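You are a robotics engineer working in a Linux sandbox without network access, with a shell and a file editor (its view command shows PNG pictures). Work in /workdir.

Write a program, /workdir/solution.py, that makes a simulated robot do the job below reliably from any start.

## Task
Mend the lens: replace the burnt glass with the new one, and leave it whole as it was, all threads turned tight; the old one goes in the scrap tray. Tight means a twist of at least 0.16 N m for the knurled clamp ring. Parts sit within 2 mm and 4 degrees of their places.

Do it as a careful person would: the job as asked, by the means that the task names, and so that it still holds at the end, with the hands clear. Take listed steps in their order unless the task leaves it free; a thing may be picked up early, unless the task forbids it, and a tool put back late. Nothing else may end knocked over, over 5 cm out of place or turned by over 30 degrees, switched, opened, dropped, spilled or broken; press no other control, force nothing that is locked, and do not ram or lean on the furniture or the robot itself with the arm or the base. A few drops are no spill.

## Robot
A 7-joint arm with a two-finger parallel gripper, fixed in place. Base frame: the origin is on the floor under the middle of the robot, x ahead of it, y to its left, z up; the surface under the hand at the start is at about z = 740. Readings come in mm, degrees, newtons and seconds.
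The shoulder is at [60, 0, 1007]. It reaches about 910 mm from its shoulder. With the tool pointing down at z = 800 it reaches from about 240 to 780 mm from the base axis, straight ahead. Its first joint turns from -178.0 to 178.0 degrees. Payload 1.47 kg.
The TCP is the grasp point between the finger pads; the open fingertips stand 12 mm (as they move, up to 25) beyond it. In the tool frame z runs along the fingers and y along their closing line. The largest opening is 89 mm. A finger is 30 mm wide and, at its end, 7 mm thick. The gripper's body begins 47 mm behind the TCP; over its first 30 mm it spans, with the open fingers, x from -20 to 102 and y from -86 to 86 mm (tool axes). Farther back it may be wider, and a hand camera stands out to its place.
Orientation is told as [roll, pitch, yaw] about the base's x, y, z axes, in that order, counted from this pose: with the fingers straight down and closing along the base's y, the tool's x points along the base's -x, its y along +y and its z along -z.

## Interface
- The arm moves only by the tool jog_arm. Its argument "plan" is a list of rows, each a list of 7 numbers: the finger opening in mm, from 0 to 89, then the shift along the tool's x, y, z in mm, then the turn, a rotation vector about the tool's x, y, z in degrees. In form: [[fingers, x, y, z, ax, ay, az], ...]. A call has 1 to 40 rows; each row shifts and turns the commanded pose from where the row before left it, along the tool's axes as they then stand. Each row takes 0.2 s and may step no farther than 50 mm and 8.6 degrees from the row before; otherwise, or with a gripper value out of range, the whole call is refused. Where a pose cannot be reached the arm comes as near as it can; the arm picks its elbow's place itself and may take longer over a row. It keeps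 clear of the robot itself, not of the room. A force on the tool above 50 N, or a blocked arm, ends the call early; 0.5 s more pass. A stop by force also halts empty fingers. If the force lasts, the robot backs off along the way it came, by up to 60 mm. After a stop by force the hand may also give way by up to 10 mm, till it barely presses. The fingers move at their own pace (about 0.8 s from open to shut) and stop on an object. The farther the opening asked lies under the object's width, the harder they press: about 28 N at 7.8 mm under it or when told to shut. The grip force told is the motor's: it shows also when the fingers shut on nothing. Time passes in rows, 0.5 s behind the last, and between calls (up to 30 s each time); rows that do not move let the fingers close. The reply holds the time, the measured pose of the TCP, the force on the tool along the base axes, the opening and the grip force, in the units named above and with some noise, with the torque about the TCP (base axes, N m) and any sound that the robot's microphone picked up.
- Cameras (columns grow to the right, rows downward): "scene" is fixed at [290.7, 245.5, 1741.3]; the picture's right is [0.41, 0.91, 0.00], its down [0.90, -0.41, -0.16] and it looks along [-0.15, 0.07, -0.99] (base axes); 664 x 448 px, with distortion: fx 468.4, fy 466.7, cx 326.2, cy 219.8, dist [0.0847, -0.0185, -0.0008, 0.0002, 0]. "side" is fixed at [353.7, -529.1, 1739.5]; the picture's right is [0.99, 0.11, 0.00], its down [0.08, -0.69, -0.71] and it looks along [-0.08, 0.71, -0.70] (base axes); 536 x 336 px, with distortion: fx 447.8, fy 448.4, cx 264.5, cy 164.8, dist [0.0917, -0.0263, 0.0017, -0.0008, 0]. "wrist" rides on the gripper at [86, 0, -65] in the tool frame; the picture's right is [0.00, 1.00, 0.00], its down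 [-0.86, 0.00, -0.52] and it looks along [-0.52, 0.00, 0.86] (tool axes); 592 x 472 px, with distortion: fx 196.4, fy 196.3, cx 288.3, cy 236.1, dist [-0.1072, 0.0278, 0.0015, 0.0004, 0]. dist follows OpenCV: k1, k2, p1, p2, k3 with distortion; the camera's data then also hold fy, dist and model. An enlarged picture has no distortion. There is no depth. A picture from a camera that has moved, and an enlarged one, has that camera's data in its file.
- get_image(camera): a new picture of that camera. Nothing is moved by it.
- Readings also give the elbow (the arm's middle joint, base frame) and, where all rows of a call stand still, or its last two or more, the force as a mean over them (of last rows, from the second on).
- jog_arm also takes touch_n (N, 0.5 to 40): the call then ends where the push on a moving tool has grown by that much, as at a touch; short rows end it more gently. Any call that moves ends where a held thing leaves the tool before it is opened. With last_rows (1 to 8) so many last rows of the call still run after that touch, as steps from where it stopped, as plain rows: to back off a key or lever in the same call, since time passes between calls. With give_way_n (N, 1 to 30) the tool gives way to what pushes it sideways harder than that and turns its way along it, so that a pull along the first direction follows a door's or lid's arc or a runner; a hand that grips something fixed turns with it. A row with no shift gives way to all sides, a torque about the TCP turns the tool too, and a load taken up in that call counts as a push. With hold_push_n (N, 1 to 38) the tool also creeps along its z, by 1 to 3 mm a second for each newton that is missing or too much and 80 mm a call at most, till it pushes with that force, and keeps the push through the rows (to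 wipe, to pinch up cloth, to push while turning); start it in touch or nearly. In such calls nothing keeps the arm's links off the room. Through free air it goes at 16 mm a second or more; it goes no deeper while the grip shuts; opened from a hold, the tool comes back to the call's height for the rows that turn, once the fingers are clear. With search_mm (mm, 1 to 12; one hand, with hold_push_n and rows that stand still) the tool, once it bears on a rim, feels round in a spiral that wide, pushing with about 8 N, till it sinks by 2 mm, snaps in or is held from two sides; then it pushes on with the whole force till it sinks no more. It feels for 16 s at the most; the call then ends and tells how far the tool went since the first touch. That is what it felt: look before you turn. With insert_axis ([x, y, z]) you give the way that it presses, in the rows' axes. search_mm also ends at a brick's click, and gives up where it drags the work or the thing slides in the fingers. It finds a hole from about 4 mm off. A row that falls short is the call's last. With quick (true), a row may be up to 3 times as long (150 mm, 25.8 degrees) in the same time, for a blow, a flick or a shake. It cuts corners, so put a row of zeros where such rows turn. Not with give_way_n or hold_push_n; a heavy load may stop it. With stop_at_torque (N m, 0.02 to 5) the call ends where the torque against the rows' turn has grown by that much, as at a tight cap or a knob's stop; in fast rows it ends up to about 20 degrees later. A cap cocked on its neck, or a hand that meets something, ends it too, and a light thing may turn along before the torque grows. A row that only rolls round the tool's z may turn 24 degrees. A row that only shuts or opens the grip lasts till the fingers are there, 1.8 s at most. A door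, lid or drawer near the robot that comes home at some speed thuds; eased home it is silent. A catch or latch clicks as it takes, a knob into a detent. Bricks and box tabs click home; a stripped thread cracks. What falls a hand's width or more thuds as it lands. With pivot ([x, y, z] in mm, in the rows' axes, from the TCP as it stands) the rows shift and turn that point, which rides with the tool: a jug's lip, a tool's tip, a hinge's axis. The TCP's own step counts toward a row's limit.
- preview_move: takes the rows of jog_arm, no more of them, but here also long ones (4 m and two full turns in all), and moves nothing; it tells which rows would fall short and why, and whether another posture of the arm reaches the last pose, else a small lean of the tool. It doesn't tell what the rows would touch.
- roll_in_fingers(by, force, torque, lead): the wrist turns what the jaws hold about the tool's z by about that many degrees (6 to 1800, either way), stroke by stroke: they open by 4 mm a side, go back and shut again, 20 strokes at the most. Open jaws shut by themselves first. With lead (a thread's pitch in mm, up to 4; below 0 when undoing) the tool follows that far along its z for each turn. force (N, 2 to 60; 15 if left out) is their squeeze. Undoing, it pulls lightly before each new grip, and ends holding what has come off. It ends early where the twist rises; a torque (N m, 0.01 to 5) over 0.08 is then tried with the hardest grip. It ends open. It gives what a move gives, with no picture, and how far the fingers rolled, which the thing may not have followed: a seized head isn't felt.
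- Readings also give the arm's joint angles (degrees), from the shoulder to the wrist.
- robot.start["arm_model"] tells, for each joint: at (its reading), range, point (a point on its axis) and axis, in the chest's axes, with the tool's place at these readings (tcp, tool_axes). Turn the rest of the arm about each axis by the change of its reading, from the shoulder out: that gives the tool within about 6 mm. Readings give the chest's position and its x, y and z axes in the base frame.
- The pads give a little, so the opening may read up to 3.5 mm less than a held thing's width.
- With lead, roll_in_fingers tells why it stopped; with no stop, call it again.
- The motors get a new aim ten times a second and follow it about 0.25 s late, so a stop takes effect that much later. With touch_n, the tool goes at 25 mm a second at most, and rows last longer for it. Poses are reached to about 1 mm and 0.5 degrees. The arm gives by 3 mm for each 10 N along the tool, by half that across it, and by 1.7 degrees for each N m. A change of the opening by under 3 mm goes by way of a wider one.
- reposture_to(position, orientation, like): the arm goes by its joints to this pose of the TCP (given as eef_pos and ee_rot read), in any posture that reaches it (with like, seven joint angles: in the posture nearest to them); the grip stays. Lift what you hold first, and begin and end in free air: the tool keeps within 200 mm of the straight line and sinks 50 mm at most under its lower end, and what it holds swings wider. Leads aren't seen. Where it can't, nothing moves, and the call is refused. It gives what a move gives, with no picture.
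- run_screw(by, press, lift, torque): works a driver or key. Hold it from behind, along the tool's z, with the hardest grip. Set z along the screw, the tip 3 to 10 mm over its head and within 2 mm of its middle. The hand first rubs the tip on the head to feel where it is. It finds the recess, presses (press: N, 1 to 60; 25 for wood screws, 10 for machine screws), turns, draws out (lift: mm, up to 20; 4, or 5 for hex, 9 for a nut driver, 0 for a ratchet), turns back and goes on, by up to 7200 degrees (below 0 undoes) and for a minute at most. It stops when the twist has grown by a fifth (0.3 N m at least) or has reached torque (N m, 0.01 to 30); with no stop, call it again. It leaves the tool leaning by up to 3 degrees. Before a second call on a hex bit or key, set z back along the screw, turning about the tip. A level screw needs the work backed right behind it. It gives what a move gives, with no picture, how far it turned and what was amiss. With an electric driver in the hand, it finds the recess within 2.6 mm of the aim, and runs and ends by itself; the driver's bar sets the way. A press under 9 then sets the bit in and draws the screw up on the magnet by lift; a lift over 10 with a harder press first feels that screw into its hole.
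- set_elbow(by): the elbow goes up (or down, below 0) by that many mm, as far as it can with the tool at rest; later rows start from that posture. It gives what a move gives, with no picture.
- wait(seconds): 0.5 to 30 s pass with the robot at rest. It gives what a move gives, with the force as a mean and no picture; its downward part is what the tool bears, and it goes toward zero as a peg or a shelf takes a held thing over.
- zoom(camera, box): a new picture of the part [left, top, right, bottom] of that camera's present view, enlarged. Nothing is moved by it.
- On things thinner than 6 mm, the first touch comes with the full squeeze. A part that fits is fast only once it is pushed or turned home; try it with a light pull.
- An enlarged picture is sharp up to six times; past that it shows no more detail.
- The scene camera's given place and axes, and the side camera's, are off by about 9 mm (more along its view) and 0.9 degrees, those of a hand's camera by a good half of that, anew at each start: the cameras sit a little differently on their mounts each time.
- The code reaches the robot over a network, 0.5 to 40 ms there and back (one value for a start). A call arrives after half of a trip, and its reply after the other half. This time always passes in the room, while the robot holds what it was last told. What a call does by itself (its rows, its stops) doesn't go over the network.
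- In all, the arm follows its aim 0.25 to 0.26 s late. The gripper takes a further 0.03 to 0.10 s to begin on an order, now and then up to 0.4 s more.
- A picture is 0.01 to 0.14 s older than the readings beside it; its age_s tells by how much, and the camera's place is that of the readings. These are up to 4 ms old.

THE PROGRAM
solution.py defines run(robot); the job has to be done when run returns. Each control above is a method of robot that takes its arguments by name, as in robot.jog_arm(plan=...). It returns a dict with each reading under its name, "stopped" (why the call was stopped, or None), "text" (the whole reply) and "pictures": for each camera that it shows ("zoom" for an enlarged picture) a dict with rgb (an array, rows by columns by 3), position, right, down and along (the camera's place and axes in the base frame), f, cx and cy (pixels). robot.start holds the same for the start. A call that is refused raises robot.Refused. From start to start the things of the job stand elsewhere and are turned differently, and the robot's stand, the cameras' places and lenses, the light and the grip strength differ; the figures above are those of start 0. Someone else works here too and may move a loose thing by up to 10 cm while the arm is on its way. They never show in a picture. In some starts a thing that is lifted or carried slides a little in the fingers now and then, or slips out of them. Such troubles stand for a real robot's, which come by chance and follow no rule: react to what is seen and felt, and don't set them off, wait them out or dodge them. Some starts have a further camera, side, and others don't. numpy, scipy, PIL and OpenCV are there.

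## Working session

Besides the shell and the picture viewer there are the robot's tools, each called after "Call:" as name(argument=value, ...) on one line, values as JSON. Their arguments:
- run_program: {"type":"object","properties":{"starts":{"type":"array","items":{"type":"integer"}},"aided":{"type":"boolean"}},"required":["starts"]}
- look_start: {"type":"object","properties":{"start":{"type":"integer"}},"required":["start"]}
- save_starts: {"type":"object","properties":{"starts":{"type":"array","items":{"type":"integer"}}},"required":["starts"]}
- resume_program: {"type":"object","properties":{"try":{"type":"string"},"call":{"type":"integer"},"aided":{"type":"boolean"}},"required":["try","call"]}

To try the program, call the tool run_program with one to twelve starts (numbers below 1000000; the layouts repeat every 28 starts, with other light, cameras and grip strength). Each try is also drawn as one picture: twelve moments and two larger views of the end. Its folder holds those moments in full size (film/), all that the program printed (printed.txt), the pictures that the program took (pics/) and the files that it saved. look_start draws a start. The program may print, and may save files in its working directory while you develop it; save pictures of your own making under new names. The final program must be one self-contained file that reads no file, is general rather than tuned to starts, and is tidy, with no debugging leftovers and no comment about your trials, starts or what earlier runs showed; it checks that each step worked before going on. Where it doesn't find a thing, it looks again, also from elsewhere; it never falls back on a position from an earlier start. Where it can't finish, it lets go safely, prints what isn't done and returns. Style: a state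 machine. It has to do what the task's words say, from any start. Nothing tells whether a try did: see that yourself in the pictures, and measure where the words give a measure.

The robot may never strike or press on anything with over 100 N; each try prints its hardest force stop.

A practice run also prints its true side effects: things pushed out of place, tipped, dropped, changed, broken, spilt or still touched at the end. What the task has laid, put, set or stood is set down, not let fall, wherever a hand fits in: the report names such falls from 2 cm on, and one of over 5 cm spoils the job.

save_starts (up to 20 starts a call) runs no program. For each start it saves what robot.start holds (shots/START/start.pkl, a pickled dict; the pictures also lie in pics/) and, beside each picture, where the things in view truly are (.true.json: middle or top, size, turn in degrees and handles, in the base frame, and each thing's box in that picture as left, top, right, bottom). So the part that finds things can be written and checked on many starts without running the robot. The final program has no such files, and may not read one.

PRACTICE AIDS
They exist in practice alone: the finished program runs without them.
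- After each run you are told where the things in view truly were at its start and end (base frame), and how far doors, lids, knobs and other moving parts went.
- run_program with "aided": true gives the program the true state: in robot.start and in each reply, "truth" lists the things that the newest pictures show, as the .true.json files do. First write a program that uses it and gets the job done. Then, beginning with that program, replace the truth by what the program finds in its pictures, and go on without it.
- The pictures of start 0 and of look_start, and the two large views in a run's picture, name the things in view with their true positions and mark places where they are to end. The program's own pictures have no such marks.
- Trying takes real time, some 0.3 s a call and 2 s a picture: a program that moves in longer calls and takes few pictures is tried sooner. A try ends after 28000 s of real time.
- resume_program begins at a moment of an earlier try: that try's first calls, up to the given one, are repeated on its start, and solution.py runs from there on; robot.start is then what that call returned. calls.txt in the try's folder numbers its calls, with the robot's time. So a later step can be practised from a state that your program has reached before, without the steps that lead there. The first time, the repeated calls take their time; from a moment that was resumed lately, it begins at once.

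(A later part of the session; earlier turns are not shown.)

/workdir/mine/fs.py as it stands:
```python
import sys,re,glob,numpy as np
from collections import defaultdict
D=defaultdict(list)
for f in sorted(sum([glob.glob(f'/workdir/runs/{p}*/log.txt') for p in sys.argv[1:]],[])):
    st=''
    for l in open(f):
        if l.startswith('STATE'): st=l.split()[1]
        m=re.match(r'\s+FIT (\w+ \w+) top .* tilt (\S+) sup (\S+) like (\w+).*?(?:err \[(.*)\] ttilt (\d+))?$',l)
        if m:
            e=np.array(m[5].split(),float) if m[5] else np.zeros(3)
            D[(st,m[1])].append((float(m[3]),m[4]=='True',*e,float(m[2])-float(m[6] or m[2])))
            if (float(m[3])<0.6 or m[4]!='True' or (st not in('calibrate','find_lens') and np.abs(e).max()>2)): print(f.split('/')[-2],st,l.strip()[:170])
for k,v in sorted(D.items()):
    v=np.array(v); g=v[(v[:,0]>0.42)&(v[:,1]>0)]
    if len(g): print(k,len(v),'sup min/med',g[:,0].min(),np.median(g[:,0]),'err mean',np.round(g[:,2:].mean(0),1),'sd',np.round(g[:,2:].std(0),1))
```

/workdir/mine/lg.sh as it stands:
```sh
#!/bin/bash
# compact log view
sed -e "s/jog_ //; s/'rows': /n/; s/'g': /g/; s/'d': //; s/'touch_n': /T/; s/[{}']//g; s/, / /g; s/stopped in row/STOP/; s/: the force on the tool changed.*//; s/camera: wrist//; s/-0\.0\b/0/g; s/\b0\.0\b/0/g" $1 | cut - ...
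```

```bash
cd /workdir; python3 mine/sm.py 014; python3 mine/fs.py 014 | grep -v "^('"; mine/lg.sh runs/014_start40/log.txt 150| awk '/STATE insert thrust/{p=1} /STATE approach/{p=0} p' ; grep -h "LENS \[" runs/014_start40/log.txt; grep -B3 -A12 "HOLD" runs/014_start40/log.txt | grep "FIT thrust\|HOLD"
```

```text
014_start37 [I] [U] [A] [A] [L] [L] [S] inspect | off 0.3 0.1 0.2 | Mz 0.25 | F 5.2 | odd 
014_start38 [I] [U] [A] [A] [L] [L] [S] inspect | off 0.7 0.6 0.1 | Mz 0.25 | F 7.08 | odd 
014_start39 [I] [U] [A] [A] [L] [L] [S] inspect | off 1.1 0.7 0.1 | Mz 0.27 | F 9.4 | odd 
014_start40 [I] [U] [A] [A] [L] [L] [S] inspect | off 0.8 0.7 0.3 | Mz 0.27 | F 4.0 | odd 
014_start41 [I] [U] [A] [A] search approach search [A] search [A] search [A] search [A] search [A] [L] [L] [S] inspect | off 0.5 0.2 0.4 | Mz 0.25 | F 7.26 | odd 
014_start56 [I] [U] [A] [A] [L] [L] [S] inspect | off 0.5 0.8 0.3 | Mz 0.26 | F 4.1 | odd 
014_start57 [I] [U] [A] [A] [L] [L] [S] inspect | off 0.4 0.4 0.1 | Mz 0.24 | F 5.1 | odd -0.4,7.5,1° 
014_start58 [I] [U] [A] [A] [L] [L] [S] inspect | off 0.7 0.2 0.3 | Mz 0.25 | F 6.7 | odd 
014_start59 [I] [U] [A] [A] [L] [L] [S] inspect | off 0.4 1.0 0.4 | Mz 0.25 | F 6.5 | odd 
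014_start60 [I] approach grasp unscrew carry set_down carry set_down check [A] [A] [L] approach search [L] [S] inspect | off 0.4 0.2 0.2 | Mz 0.24 | F 5.7 | odd -0.7,6.1,0° 
014_start61 [I] [U] [A] [A] [L] [L] [S] inspect | off 0.1 0.5 0.2 | Mz 0.24 | F 5.5 | odd -1.5,16.1,-11° 
014_start62 [I] [U] [A] [A] [L] [L] [S] inspect | off 0.5 0.6 0.1 | Mz 0.25 | F 8.2 | odd 
014_start37 survey FIT new glass top [151.17 548.78 757.12] tilt 12.3 sup 0.91 like True dguess [-0.4  1.4  2.2] cpu 0.3 err [-1.   0.1 -2.2] ttilt 12
014_start37 approach FIT clamp ring top [393.95 376.65 771.68] tilt 0.8 sup 0.52 like True dguess [-0.1 -0.8 -0. ] cpu 0.1 err [-0.  -0.1 -0.3] ttilt 0
014_start41 survey FIT new glass top [121.64 485.36 757.64] tilt 14.9 sup 0.92 like True dguess [-0.5  1.4  2.6] cpu 0.4 err [-2.3 -0.  -2.6] ttilt 14
014_start41 check FIT burnt glass top [374.39 274.82 758.47] tilt 0.5 sup 0.82 like False dguess [ 0.2  0.1 -0.2] cpu 0.1 err [ 0.4 -0.2 -0. ] ttilt 0
014_start41 check FIT burnt glass top [374.28 274.73 758.24] tilt 0.9 sup 0.83 like False dguess [ 0.1 -0.  -0.5] cpu 0.4 err [ 0.2 -0.4 -0.3] ttilt 0
014_start41 approach FIT burnt glass top [374.2  275.32 758.53] tilt 0.4 sup 0.85 like False dguess [0.3 1.2 1.4] cpu 0.1 err [0.2 0.3 0. ] ttilt 0
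014_start41 approach FIT burnt glass top [374.19 274.76 758.27] tilt 0.6 sup 0.83 like False dguess [0.3 0.6 1.1] cpu 0.2 err [ 0.2 -0.3 -0.2] ttilt 0
014_start41 check FIT burnt glass top [371.61 276.21 758.47] tilt 0.6 sup 0.85 like False dguess [ 0.1 -0.1 -0.2] cpu 0.1 err [ 0.6  0.1 -0. ] ttilt 0
014_start41 check FIT burnt glass top [371.43 276.04 758.08] tilt 1.1 sup 0.82 like False dguess [-0.1 -0.2 -0.6] cpu 0.4 err [ 0.4 -0.1 -0.4] ttilt 0
014_start41 check FIT burnt glass top [371.15 275.39 758.14] tilt 0.8 sup 0.85 like False dguess [-0.   0.4 -0.5] cpu 0.1 err [ 0.1  0.3 -0.4] ttilt 0
014_start41 check FIT burnt glass top [371.02 275.38 757.94] tilt 1.1 sup 0.82 like False dguess [-0.1  0.3 -0.7] cpu 0.3 err [-0.   0.2 -0.6] ttilt 0
014_start41 check FIT burnt glass top [372.29 277.03 758.2 ] tilt 0.5 sup 0.84 like False dguess [-0.2  0.  -0.5] cpu 0.1 err [ 0.3 -0.  -0.3] ttilt 0
014_start41 check FIT burnt glass top [372.32 277.06 757.98] tilt 0.9 sup 0.81 like False dguess [-0.2  0.  -0.8] cpu 0.3 err [ 0.3 -0.1 -0.5] ttilt 0
014_start41 check FIT burnt glass top [371.96 277.13 758.2 ] tilt 0.7 sup 0.84 like False dguess [ 0.1  0.  -0.5] cpu 0.1 err [-0.1  0.  -0.3] ttilt 0
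014_start41 check FIT burnt glass top [371.91 277.01 758.04] tilt 1.1 sup 0.83 like False dguess [ 0.1 -0.1 -0.7] cpu 0.2 err [-0.1 -0.1 -0.5] ttilt 0
014_start57 survey FIT new glass top [ 97.19 657.52 756.93] tilt 10.6 sup 0.95 like True dguess [0.4 2.3 1.9] cpu 0.4 err [-1.3  1.2 -2.4] ttilt 11
014_start60 approach FIT thrust ring top [355.   335.88 757.7 ] tilt 21.2 sup 0.03 like False dguess [6.9 3.9 2.6] cpu 0.1 err [-50.    0.1   3.7] ttilt 0
014_start60 approach FIT thrust ring top [333.63 284.44 754.47] tilt 30.0 sup 0.10 like False dguess [-14.4 -47.5  -0.7] cpu 0.3 err [-84.7 -53.3   1. ] ttilt 0
014_start61 survey FIT new glass top [507.79 -26.55 765.94] tilt 19.0 sup 0.17 like True dguess [-38.5  24.9  10.9] cpu 0.4 err [  67.9 -426.     4.8] ttilt 17
014_start61 survey FIT new glass top [523.78  46.32 798.88] tilt 28.5 sup 0.26 like True dguess [-68.5  49.7  43.9] cpu 0.4 err [  83.3 -352.1   38.3] ttilt 17
014_start61 survey FIT new glass top [689.49 -29.59 757.82] tilt 14.0 sup 0.00 like True dguess [-14.8  11.8   2.8] cpu 0.4 err [ 250.2 -429.3   -3.5] ttilt 17
014_start61 survey FIT new glass top [741.55 -29.74 758.35] tilt 13.9 sup 0.00 like True dguess [ -0.7 -14.3   3.3] cpu 0.4 err [ 302.3 -429.5   -2.9] ttilt 17
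014_start61 survey FIT new glass top [732.9  130.09 753.76] tilt 11.8 sup 0.03 like True dguess [-47.4  21.5  -1.2] cpu 0.5 err [ 293.5 -270.3   -7.6] ttilt 17
014_start61 survey FIT new glass top [822.61  61.16 759.04] tilt 14.5 sup 0.02 like True dguess [34.3 -7.4  4. ] cpu 0.5 err [ 383.2 -338.6   -2.2] ttilt 17
014_start61 survey FIT new glass top [499.12 258.42 849.44] tilt 21.0 sup 0.40 like False dguess [-165.1  169.8   94.4] cpu 0.5 err [  59.2 -140.7   88.4] ttilt 17
014_start61 survey FIT new glass top [771.3    9.63 757.61] tilt 14.4 sup 0.00 like True dguess [ 31.  -23.    2.6] cpu 0.4 err [ 332.  -390.1   -3.7] ttilt 17
STATE insert thrust ring LENS cpu 19
  154 n2 g0.0 [0 -1.3 15.4 -0.3 0 0] t291.5 p[294.0 477.3 853.5] r[0.1 -0.1 14.3] F[-0.4 0.5 -0.2] Mz0.0 w45.2 g27.9 j7 -128.8 
      TRUTH green thrust ring [294.0 478.0 846.0] -> [294.0 477.0 830.0] tilt 0 yaw -44.0
  155 n1 g0.0 [-0.2 0 -1.0 0.3 0 0] t292.2 p[293.6 477.3 854.4] r[-0.4 -0.2 14.3] F[-0.1 0.4 -0.9] Mz0.03 w45.2 g27.9 j7 -128.3 
  156 n1 g0.0 [-0.6 -0.1 -0.1 -0.2 0.1 0] t293.0 p[293.9 476.9 855.9] r[-0.4 -0.2 14.3] F[-0.1 -1.1 -0.5] Mz0.03 w45.2 g27.7 j7 -128.4 
      TRUTH green thrust ring [294.0 477.0 830.0] -> [294.0 477.0 832.0] tilt 0 yaw -44.0
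  157 n1 g0.0 [-0.4 0.4 1.4 -0.2 0.1 0] t293.7 p[295.1 477.4 853.3] r[0.1 -0.1 14.3] F[0.2 0.1 0] Mz0.01 w45.2 g27.3 j7 -128.9 
      TRUTH green thrust ring [294.0 477.0 832.0] -> [295.0 477.0 829.0] tilt 0 yaw -44.0
  158 n1 g0.0 [0.8 0.2 -1.2 0.3 0 0] t294.4 p[293.6 477.7 854.0] r[-0.5 0.3 14.3] F[0.2 0.6 0.2] Mz0.0 w45.2 g27.4 j7 -128.6 
      TRUTH green thrust ring [295.0 477.0 829.0] -> [293.0 478.0 830.0] tilt 0 yaw -44.0
  159 n1 g0.0 [-0.5 -0.5 -0.5 -0.3 -0.4 0] t295.1 p[294.3 476.6 855.2] r[0.1 -0.1 14.3] F[1.0 -0.1 -0.2] Mz-0.01 w45.2 g27.8 j7 -128.8 
  160 T4.0 n11 g0.0 [0 0 10.5 0 0 0] t297.9 p[294.5 476.1 847.6] r[0 0 14.3] F[-0.4 0.4 0.8] Mz-0.03 w45.2 g27.9 j7 -128.8 STOP 11
      TRUTH green thrust ring [294.0 477.0 831.0] -> [294.0 476.0 824.0] tilt 0 yaw -44.0
  161 n1 g0.0 [-0.1 1.3 -0.4 0.2 -0.1 0] t298.7 p[293.1 476.6 847.4] r[-0.5 -0.2 14.3] F[0.3 0.1 -0.1] Mz-0.02 w45.2 g28.0 j7 -128.1 
  162 n1 g0.0 [-1.3 0.4 -0.6 -0.3 0.1 0] t299.4 p[295.1 477.4 848.5] r[0.1 0 14.2] F[0.1 -0.2 0.8] Mz0.03 w45.2 g27.3 j7 -128.7 
      TRUTH green thrust ring [293.0 476.0 824.0] -> [295.0 477.0 824.0] tilt 0 yaw -44.0
  163 n1 g0.0 [0.8 0.2 0.5 0.3 -0.1 -0.1] t300.1 p[294.8 477.9 848.6] r[-0.5 -0.2 14.3] F[-0.2 -0.2 -0.3] Mz0.01 w45.2 g27.4 j7 -128.2 
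  164 n1 g0.0 [0.7 -0.4 0.6 -0.3 0.1 0] t300.8 p[293.6 477.7 847.6] r[-0.4 -0.2 14.3] F[0.2 -0.8 -0.8] Mz0.01 w45.2 g27.9 j7 -128.1 
  165 n1 g0.0 [-0.5 -0.5 -0.4 -0.2 0.1 0] t301.5 p[294.7 477.5 847.7] r[0.1 0 14.3] F[0.4 -0.3 0.2] Mz-0.01 w45.2 g27.7 j7 -128.7 
  166 n2 g60.0 [0 0 0 0 0 0] t302.6 p[294.7 477.4 847.7] r[0.1 0 14.3] F[-0.2 -0.11 0.03] Mz-0.03 w59.4 g0.0 j7 -128.7 
  167 n6 g60.0 [0 0 -38.0 0 0 0] t304.4 p[294.9 477.1 886.4] r[0.1 -0.1 14.3] F[0.9 0.3 -0.3] Mz0.01 w59.4 g0.1 j7 -128.9 
STATE check thrust ring LENS cpu 19
  168 zoom  box: [210 197 359 315]
    FIT thrust ring top [294.13 477.14 831.97] tilt 0.5 sup 0.93 like True dguess [ 0.3 -0.4 -0. ] cpu 0.1 err [-0.8  0.1  0.5] ttilt 0
PRINT The thrust ring is fitted to the lens.
    LENS [293.43 477.29 740.3 ] mount [ 2.38 -6.75  8.67 -0.14  0.1  -0.24]
    HOLD [0.97 0.29 1.16] [ 0.002  0.005 -1.   ] target [203.4 397.3 772.3]
    FIT thrust ring top [121.65 467.89 797.69] tilt 0.4 sup 0.89 like True dguess [-0.7 -0.1  0.4] cpu 0.2 err [-0.3 -0.2  1.2] ttilt 0
    HOLD [ 0.29  0.27 16.31] [ 0.001  0.007 -1.   ] target [123.4 467.3 755.3]
    FIT thrust ring top [124.35 466.51 755.5 ] tilt 0.2 sup 0.96 like True dguess [ 0.4 -0.3 -0.3] cpu 0.1 err [-0.6  0.5  1. ] ttilt 0
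    HOLD [ 0.87  0.21 15.12] [ 0.006  0.004 -1.   ] target [417.4 339.3 759.3]
    HOLD [ 0.28  0.21 16.01] [ 0.001  0.001 -1.   ] target [293.4 477.3 821.3]
    FIT thrust ring top [293.12 478.57 854.19] tilt 0.3 sup 0.89 like True dguess [-0.1 -0.2  0.5] cpu 0.3 err [-0.9  0.5  0.7] ttilt 0
    HOLD [ 0.82  0.21 15.7 ] [-0.001 -0.004 -1.   ] target [293.4 477.3 831.3]
    HOLD [-0.1   0.23  0.22] [-0.006 -0.002 -1.   ] target [293.4 477.3 840.3]
```

```bash
cd /workdir/mine && cat p1.py && cat p2.py
```

```text
"""Replaces the burnt cover glass of the scan lens.

The hand camera is first calibrated on the lens itself. Every part is then found by fitting
its rims to enlarged pictures: where it lies, how it sits in the fingers and how it ends up.
Lengths are in mm, angles in degrees, forces in N and torques in N m, all in the base frame.
"""
from collections import Counter
from contextlib import suppress
from dataclasses import dataclass
from enum import Enum, auto
from functools import lru_cache
from itertools import chain, product

import cv2
import numpy as np
from scipy.ndimage import maximum_filter1d
from scipy.optimize import least_squares
from scipy.spatial.transform import Rotation

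UP = np.array([0.0, 0.0, 1.0])
NOMINAL_BENCH = 740.0


@dataclass(frozen=True)
class Part:
    """A round part. Its own origin is the middle of its top face, and z runs up its axis."""
    name: str
    radius: float
    height: float
    seat: float      # height of its top over the bench when the lens is whole
    sunk: float      # how far it has to rise from there to be clear of the lens
    bite: float      # how far the fingertips reach down its side
    walls: tuple     # its body, as tubes: (inner radius, outer radius, low z, high z)
    rims: tuple      # its round edges: (radius, z, weight)


PANE_DEPTH = 5.0
CELL_WALLS = ((19.5, 23.0, -15.0, 0.0),)
CELL_RIMS = ((23.0, -0.5, 1.0), (19.5, -0.5, 1.0), (23.0, -14.5, 0.3), (19.5, -14.5, 0.3))
NEW_GLASS = Part("new glass", 23.0, 15.0, 81.0, 5.0, 8.5, CELL_WALLS, CELL_RIMS)
OLD_GLASS = Part("burnt glass", 23.0, 15.0, 81.0, 5.0, 8.5, CELL_WALLS, CELL_RIMS)
THRUST_RING = Part("thrust ring", 23.0, 15.0, 91.0, 5.0, 8.0,
                   ((16.0, 23.0, -10.0, 0.0), (16.0, 19.0, -15.0, -10.0)),
                   ((23.0, -0.5, 1.0), (16.0, -0.5, 1.0), (23.0, -9.5, 1.0), (16.0, -14.5, 1.0),
                    (19.0, -14.5, 0.5)))
CLAMP_RING = Part("clamp ring", 30.0, 32.0, 95.0, 28.0, 21.0,
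                  ((17.5, 30.0, -4.0, 0.0), (27.0, 30.0, -32.0, -4.0)),
                  ((29.9, -0.5, 1.0), (17.9, -0.5, 1.0), (30.2, -31.5, 0.3), (27.0, -31.5, 0.3)))


def unit(v):
    return v / np.linalg.norm(v, axis=-1, keepdims=True)


def heading(angle):
    return np.array([np.cos(np.radians(angle)), np.sin(np.radians(angle)), 0.0])


def turn(rotvec):
    return Rotation.from_rotvec(rotvec, degrees=True).as_matrix()


def angle_between(a, b):
    return np.degrees(np.arccos(np.clip(a @ b, -1.0, 1.0)))


def across(axis):
    """Two unit vectors at right angles to an axis and to each other."""
    first = unit(np.cross(axis, np.eye(3)[np.argmin(np.abs(axis))]))
    return first, np.cross(axis, first)


def swing(a, b):
    """The shortest turn that takes one unit vector to another."""
    normal = np.cross(a, b)
    size = np.linalg.norm(normal)
    return turn(angle_between(a, b) * (normal / size if size > 1e-9 else across(a)[0]))


# ---------------------------------------------------------------------------- pictures

class Picture:
    """A picture and its camera. mount: the camera's shift and turn from its given pose."""

    def __init__(self, data, mount=np.zeros(6)):
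        self.rgb = np.asarray(data["rgb"], np.float32)
        self.size = np.array(self.rgb.shape[1::-1])
        self.focal = np.array([data["f"], data.get("fy") or data["f"]], float)
        self.middle = np.array([data["cx"], data["cy"]], float)
        self.distortion = data.get("dist")
        self.given_place = np.array(data["position"], float)
        self.given_axes = np.array([data["right"], data["down"], data["along"]], float).T
        self.remount(mount)

    def remount(self, mount):
        self.place = self.given_place + self.given_axes @ mount[:3]
        self.axes = self.given_axes @ turn(mount[3:])

    def project(self, points):
        ray = (points - self.place) @ self.axes
        flat = ray[..., :2] / np.maximum(ray[..., 2:], 1e-3)
        if self.distortion is not None:
            k1, k2, p1, p2, k3 = self.distortion
            x, y = np.moveaxis(np.clip(flat, -2.5, 2.5), -1, 0)
            r2 = x * x + y * y
            gain = 1 + r2 * (k1 + r2 * (k2 + r2 * k3))
            flat = np.stack([x * gain + 2 * p1 * x * y + p2 * (r2 + 2 * x * x),
                             y * gain + p1 * (r2 + 2 * y * y) + 2 * p2 * x * y], -1)
        return flat * self.focal + self.middle

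    def shows(self, pixels, margin=1.0):
        return ((pixels >= margin) & (pixels <= self.size - 1 - margin)).all(-1)

    def pixels_per_mm(self, point):
        return self.focal[0] / ((point - self.place) @ self.axes[:, 2])


def sample(image, pixels):
    pixels = pixels.astype(np.float32)
    return cv2.remap(image, pixels[..., 0], pixels[..., 1], cv2.INTER_LINEAR,
                     borderMode=cv2.BORDER_REPLICATE)


# ---------------------------------------------------------------------------- colours from above

def log_colours(rgb):
    """Redness, yellowness and brightness, as logarithms, so that a colour cast only shifts them."""
    logs = np.log(rgb + 4.0)
    return np.stack([logs[..., 0] - logs[..., 1], logs[..., 1] - logs[..., 2], logs[..., 1]], -1)


def bench_colour(picture):
    """The colour of the wooden bench in a wide picture."""
    colours = log_colours(picture.rgb[::3, ::3]).reshape(-1, 3)
    red, yellow, bright = colours.T
    warm = colours[(red > 0.08) & (red < 0.5) & (yellow > 0.22) & (yellow < 0.8) & (bright > 3.8)]
    if len(warm) < 50:
        return np.array([0.25, 0.42, 4.75])
    return np.median(warm[warm[:, 1] >= np.percentile(warm[:, 1], 40)], axis=0)


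class TopView:
    """A picture redrawn as seen from straight above on a level plane, sorted by colour."""

    def __init__(self, picture, middle, half, z, step=2.0, wood=None, hidden=None):
        self.step, self.z = step, z
        ticks = np.arange(-half, half + step / 2, step)
        x, y = np.meshgrid(middle[0] + ticks, middle[1] + ticks)
        self.points = np.stack([x, y, np.full_like(x, z)], -1)
        pixels = picture.project(self.points)
        self.seen = picture.shows(pixels) & ((self.points - picture.place) @ picture.axes[:, 2] > 20)
        if hidden is not None:
            self.seen &= sample(hidden, pixels) == 0
        wood = bench_colour(picture) if wood is None else wood
        red, yellow, self.bright = np.moveaxis(log_colours(sample(picture.rgb, pixels)) - wood, -1, 0)
        self.greyness = np.clip(-(0.2 * red + 0.32 * yellow) / 0.142, 0, 1) * (np.abs(red + 0.1) < 0.3)
        self.wood = self.seen & (np.abs(red) < 0.1) & (np.abs(yellow) < 0.15)
        self.grey = self.seen & (self.greyness > 0.55)
        self.red = self.seen & (red > 0.45)
        self.green = self.seen & (red < -0.6)
        self.greenish = self.seen & (red < -0.4)
        self.dark = self.seen & (self.bright < -0.45) & (red < 0.3)

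    def ring_mean(self, values, inner, outer):
        """At every place, the mean of the values between two radii round it."""
        reach = int(np.ceil(outer / self.step))
        radius = np.hypot(*np.mgrid[-reach:reach + 1, -reach:reach + 1]) * self.step
        kernel = ((radius >= inner) & (radius <= outer)).astype(np.float32)
        return cv2.filter2D(values.astype(np.float32), -1, kernel / kernel.sum(),
                            borderType=cv2.BORDER_CONSTANT)

    def peaks(self, score, least, count=4, apart=25.0):
        """The places of the best scores, as (score, point), the best first."""
        score, found = score.copy(), []
        while len(found) < count and score.max() >= least:
            index = np.unravel_index(score.argmax(), score.shape)
            found.append((float(score[index]), self.points[index]))
            score[np.linalg.norm(self.points - self.points[index], axis=-1) < apart] = -np.inf
        return found

    def best_rectangle(self, inside, outside, size, near, reach, border=10.0):
        """The rectangle of that size, near a point, which best has `inside` within and `outside` round it.

        Gives its score (2 at best), its middle and the heading of its first side.
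        """
        half = np.array(size) / 2
        cells, spare = int((np.linalg.norm(half) + border) / self.step) + 1, int(reach / self.step)
        dy, dx = np.mgrid[-cells:cells + 1, -cells:cells + 1] * self.step
        middle = tuple((near - self.points[0, 0])[:2] / self.step)
        patches = [cv2.getRectSubPix(values.astype(np.float32), (2 * (cells + spare) + 1,) * 2, middle)
                   for values in (inside, outside)]
        best = (-np.inf, None, None)
        for angle in np.arange(0, 90 if size[0] == size[1] else 180, 1.5):
            cos, sin, _ = heading(angle)
            beyond = np.maximum(np.abs(dx * cos + dy * sin) - half[0], np.abs(dy * cos - dx * sin) - half[1])
            within = np.clip(0.5 - beyond / self.step, 0, 1)
            score = sum(cv2.matchTemplate(patch, (zone / zone.sum()).astype(np.float32), cv2.TM_CCORR)
                        for patch, zone in zip(patches, (within, (1 - within) * (beyond <= border))))
            row, column = np.unravel_index(score.argmax(), score.shape)
            if score[row, column] > best[0]:
                shift = (np.array([column, row]) - spare) * self.step
                best = (float(score[row, column]), np.append(near[:2] + shift, self.z), angle)
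        return best


def spot_lens(picture, bench):
    """Places that look like the lens's top: a black ring round green and the amber of burnt glass."""
    z = bench + CLAMP_RING.seat
    along = picture.axes[:, 2]
    if along[2] > -0.2:
        return []
    view = TopView(picture, picture.place + along * (z - picture.place[2]) / along[2], 600, z, step=1.5)
    amber = view.seen & (view.greyness < 0.45) & ~view.greenish & ~view.red & (view.bright > -0.7)
    score = (view.ring_mean(view.dark, 20, 28) ** 2
             * np.minimum(view.ring_mean(amber, 0, 15) / 0.25, 1)
             * np.minimum(0.3 + view.ring_mean(view.greenish, 0, 19) / 0.15, 1))
    return view.peaks(score, 0.3)


# ---------------------------------------------------------------------------- fitting rims

@dataclass
class Pose:
    """Where a part is: the middle of its top face and its axis, with how well pictures bear it out."""
    centre: np.ndarray
    axis: np.ndarray
    support: float = 0.0

    @property
    def tilt(self):
        return angle_between(self.axis, UP)


def outline(part, pose, eye, count=60):
    """The part's edges that an eye sees: offsets from its centre, tangents and weights."""
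    frame = np.stack([*across(pose.axis), pose.axis], 1)
    eye = (eye - pose.centre) @ frame
    theta = np.linspace(0, 2 * np.pi, count, endpoint=False)
    cos, sin, zero = np.cos(theta), np.sin(theta), np.zeros(count)
    points = [np.stack([r * cos, r * sin, zero + z], 1) for r, z, _ in part.rims]
    tangents = [np.stack([-sin, cos, zero], 1)] * len(part.rims)
    weights = [zero + weight for _, _, weight in part.rims]
    off_axis = np.hypot(eye[0], eye[1])
    for _, outer, low, high in part.walls:
        if off_axis > 2 * outer:
            z = np.arange(low + 1.5, high - 1, 2.5)
            for side in (-1, 1):
                angle = np.arctan2(eye[1], eye[0]) + side * np.arccos(outer / off_axis)
                points.append(np.stack([0 * z + outer * np.cos(angle), 0 * z + outer * np.sin(angle), z], 1))
                tangents.append(np.tile(UP, (len(z), 1)))
                weights.append(0 * z + 0.3)
    points, tangents, weights = map(np.concatenate, (points, tangents, weights))
    rays = points[:, None] + unit(eye - points)[:, None] * np.arange(1.5, 66, 1.5)[:, None]
    radius, z = np.hypot(rays[..., 0], rays[..., 1]), rays[..., 2]
    free = np.ones(len(points), bool)
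    for inner, outer, low, high in part.walls:
        free &= ~((radius > inner + 0.3) & (radius < outer - 0.3) & (z > low + 0.2) & (z < high - 0.4)).any(1)
    return points[free] @ frame.T, tangents[free] @ frame.T, weights[free]


def image_normals(picture, points, tangents):
    pixels = picture.project(points)
    along = picture.project(points + 0.1 * tangents) - pixels
    return pixels, unit(along + 1e-9)[:, ::-1] * [1, -1]


def contrast_image(picture, scale, blur):
    """The picture with its dark tones lifted, so that edges count alike in light and shade."""
    image = np.sqrt(picture.rgb + 4.0) * 16
    if scale < 1:
        image = cv2.resize(image, None, fx=scale, fy=scale, interpolation=cv2.INTER_AREA)
    return cv2.GaussianBlur(image, (0, 0), blur)


def slide_match(picture, part, guesses, reach):
    """Slides each guessed pose over its level plane to where its outline best meets edges."""
    scale = min(1.0, 1.4 / picture.pixels_per_mm(guesses[0].centre))
    image = contrast_image(picture, scale, 0.8)
    gx, gy = (cv2.Sobel(image, -1, *order, ksize=3) / 8 for order in ((1, 0), (0, 1)))
    strength = np.array([np.linalg.norm(gx * np.cos(a) + gy * np.sin(a), axis=2)
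                         for a in np.arange(8) * np.pi / 8])
    strength = np.maximum(strength - 0.6 * np.roll(strength, 4, axis=0), 0)
    strength = strength / (strength + 8.0)
    span = int(reach * scale * picture.pixels_per_mm(guesses[0].centre)) + 1
    pad = 2 * span + 1
    strength = np.pad(strength, ((0, 0), (pad, pad), (pad, pad)))
    results = []
    for guess in guesses:
        offsets, tangents, weights = outline(part, guess, picture.place, 48)
        pixels, normals = image_normals(picture, guess.centre + offsets, tangents)
        corners = np.round((pixels + 0.5) * scale - 0.5).astype(int) + pad - span
        corners = np.clip(corners, 0, np.array(strength.shape[:0:-1]) - pad)
        channels = np.round(np.arctan2(normals[:, 1], normals[:, 0]) * 8 / np.pi).astype(int) % 8
        total = np.zeros((pad, pad), np.float32)
        for (x, y), channel, weight in zip(corners, channels, weights):
            total += weight * strength[channel, y:y + pad, x:x + pad]
        row, column = np.unravel_index(total.argmax(), total.shape)
        pixel = picture.project(guess.centre) + (np.array([column, row]) - span) / scale
        ray = picture.axes @ np.append((pixel - picture.middle) / picture.focal, 1)
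        centre = picture.place + ray * (guess.centre[2] - picture.place[2]) / ray[2]
        results.append(Pose(centre, guess.axis, total.max() / weights.sum()))
    return sorted(results, key=lambda pose: -pose.support)


class Edges:
    """The edges of a picture nearest to a part's outline, within `reach` mm of it."""

    def __init__(self, picture, image, part, pose, reach):
        offsets, tangents, weights = outline(part, pose, picture.place)
        pixels, normals = image_normals(picture, pose.centre + offsets, tangents)
        self.picture, self.offsets, self.normals = picture, offsets, normals
        self.scale = picture.pixels_per_mm(pose.centre)
        steps = np.arange(-1, 1.001, 0.5 / max(reach * self.scale, 1.5))
        shifts = (np.arange(len(steps) + 4) - (len(steps) + 3) / 2) * 0.5
        colours = sample(image, pixels[:, None] + shifts[:, None] * normals[:, None])
        slope = np.linalg.norm(colours[:, 2:] - colours[:, :-2], axis=2)
        shifts, rows = shifts[1:-1], np.arange(len(pixels))
        crest = (slope[:, 1:-1] >= slope[:, :-2]) & (slope[:, 1:-1] >= slope[:, 2:])
        k = (slope[:, 1:-1] * crest * (1 - 0.4 * (shifts[1:-1] / shifts[-1]) ** 2)).argmax(1) + 1
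        before, peak, after = slope[rows, k - 1], slope[rows, k], slope[rows, k + 1]
        shift = shifts[k] + np.clip(0.25 * (before - after) / np.minimum(before - 2 * peak + after, -1e-6), -0.5, 0.5)
        self.pixels = pixels + shift[:, None] * normals
        clear = np.clip((peak - 2.0) / 8.0, 0, 1) * crest[rows, k - 1] * picture.shows(pixels, 3)
        self.weights = weights * clear
        self.support = (self.weights * (np.abs(shift) < max(0.35 * self.scale, 0.8))).sum() / weights.sum()

    def misses(self, centre, rotation=np.eye(3)):
        """How far, in mm, the outline at that pose lies from the edges."""
        gap = self.picture.project(centre + self.offsets @ rotation.T) - self.pixels
        return (gap * self.normals).sum(1) / self.scale * self.weights


def refine(pictures, part, pose, level=False, reaches=(1.5, 1.0, 0.7, 0.5)):
    """The pose, near the given one, whose outline lies on the edges of the pictures."""
    images = [contrast_image(picture, 1, 0.9) for picture in pictures]
    for reach in reaches:
        edges = [Edges(picture, image, part, pose, reach) for picture, image in zip(pictures, images)]
        hinges = np.array(across(pose.axis)) * (not level)

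        def misses(x):
            rotation = turn(x[3:] @ hinges)
            return np.concatenate([e.misses(pose.centre + x[:3], rotation) for e in edges] + [0.02 * x])

        x = least_squares(misses, np.zeros(5), loss="cauchy", f_scale=0.25 * reach, max_nfev=12).x
        pose = Pose(pose.centre + x[:3], turn(x[3:] @ hinges) @ pose.axis)
    pose.support = min(Edges(picture, image, part, pose, 0.6).support for picture, image in zip(pictures, images))
    return pose


def fit_part(picture, part, guesses, reach, level=False, tries=3):
    """The best pose of a part in an enlarged picture, from guesses that are up to `reach` mm off."""
    matches = slide_match(picture, part, guesses, reach)[:tries]
    matches = [slide_match(picture, part, [match], 3)[0] for match in matches]
    return max((refine([picture], part, match, level) for match in matches), key=lambda pose: pose.support)


def face_colour(picture, pose, radii, depth=0.0):
    """The colour, as log_colours gives it, of circles on a part's top face or that far below it."""
    first, second = across(pose.axis)
    theta = np.linspace(0, 2 * np.pi, 36, endpoint=False)[:, None]
    spokes = np.cos(theta) * first + np.sin(theta) * second
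    points = pose.centre - depth * pose.axis + np.multiply.outer(radii, spokes)
    return np.median(log_colours(sample(picture.rgb, picture.project(points))).reshape(-1, 3), axis=0)


def looks_burnt(picture, pose):
    """Whether the pane of a glass at that pose is amber round a black spot."""
    spot, pane = (face_colour(picture, pose, radii, PANE_DEPTH) for radii in ([1, 2, 3], [8, 10, 12]))
    return pane[2] - spot[2] > 0.4 and pane[0] + pane[1] - spot[0] - spot[1] > 0.25


def looks_like(part, picture, pose):
    """Whether the thing at that pose has the colours of the part."""
    red, _, bright = face_colour(picture, pose, [part.radius - 2.5, part.radius - 1.5])
    if part is THRUST_RING:
        return red < -0.35
    if part is CLAMP_RING:
        return abs(red) < 0.3 and bright < 4.6
    return red > -0.2 and bright > 4.4 and looks_burnt(picture, pose) == (part is OLD_GLASS)


def solve_mount(pictures, poses, top):
    """The hand camera's error on its mount, and the lens's top, from views of the clamp ring.

    poses: the ring as fitted in each picture alone. top: the height of the ring, as it was felt.
    """
    images = [contrast_image(picture, 1, 0.9) for picture in pictures]
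    x = np.concatenate([np.zeros(6), np.mean([pose.centre for pose in poses], axis=0)])
    for reach in (0.7, 1.0, 0.7):
        edges = [Edges(picture, image, CLAMP_RING, pose, reach)
                 for picture, image, pose in zip(pictures, images, poses)]

        def misses(x):
            for picture in pictures:
                picture.remount(x[:6])
            return np.concatenate([e.misses(x[6:]) for e in edges] + [x[:3] / 10, x[3:6] / 0.8, 10 * (x[8:] - top)])

        x = least_squares(misses, x).x
        x = least_squares(misses, x, loss="soft_l1", f_scale=0.15).x
        misses(x)
        poses = [Pose(x[6:], UP)] * len(pictures)
    support = np.mean([Edges(picture, image, CLAMP_RING, poses[0], 0.6).support
                       for picture, image in zip(pictures, images)])
    return x[:6], Pose(x[6:], UP, support)
```

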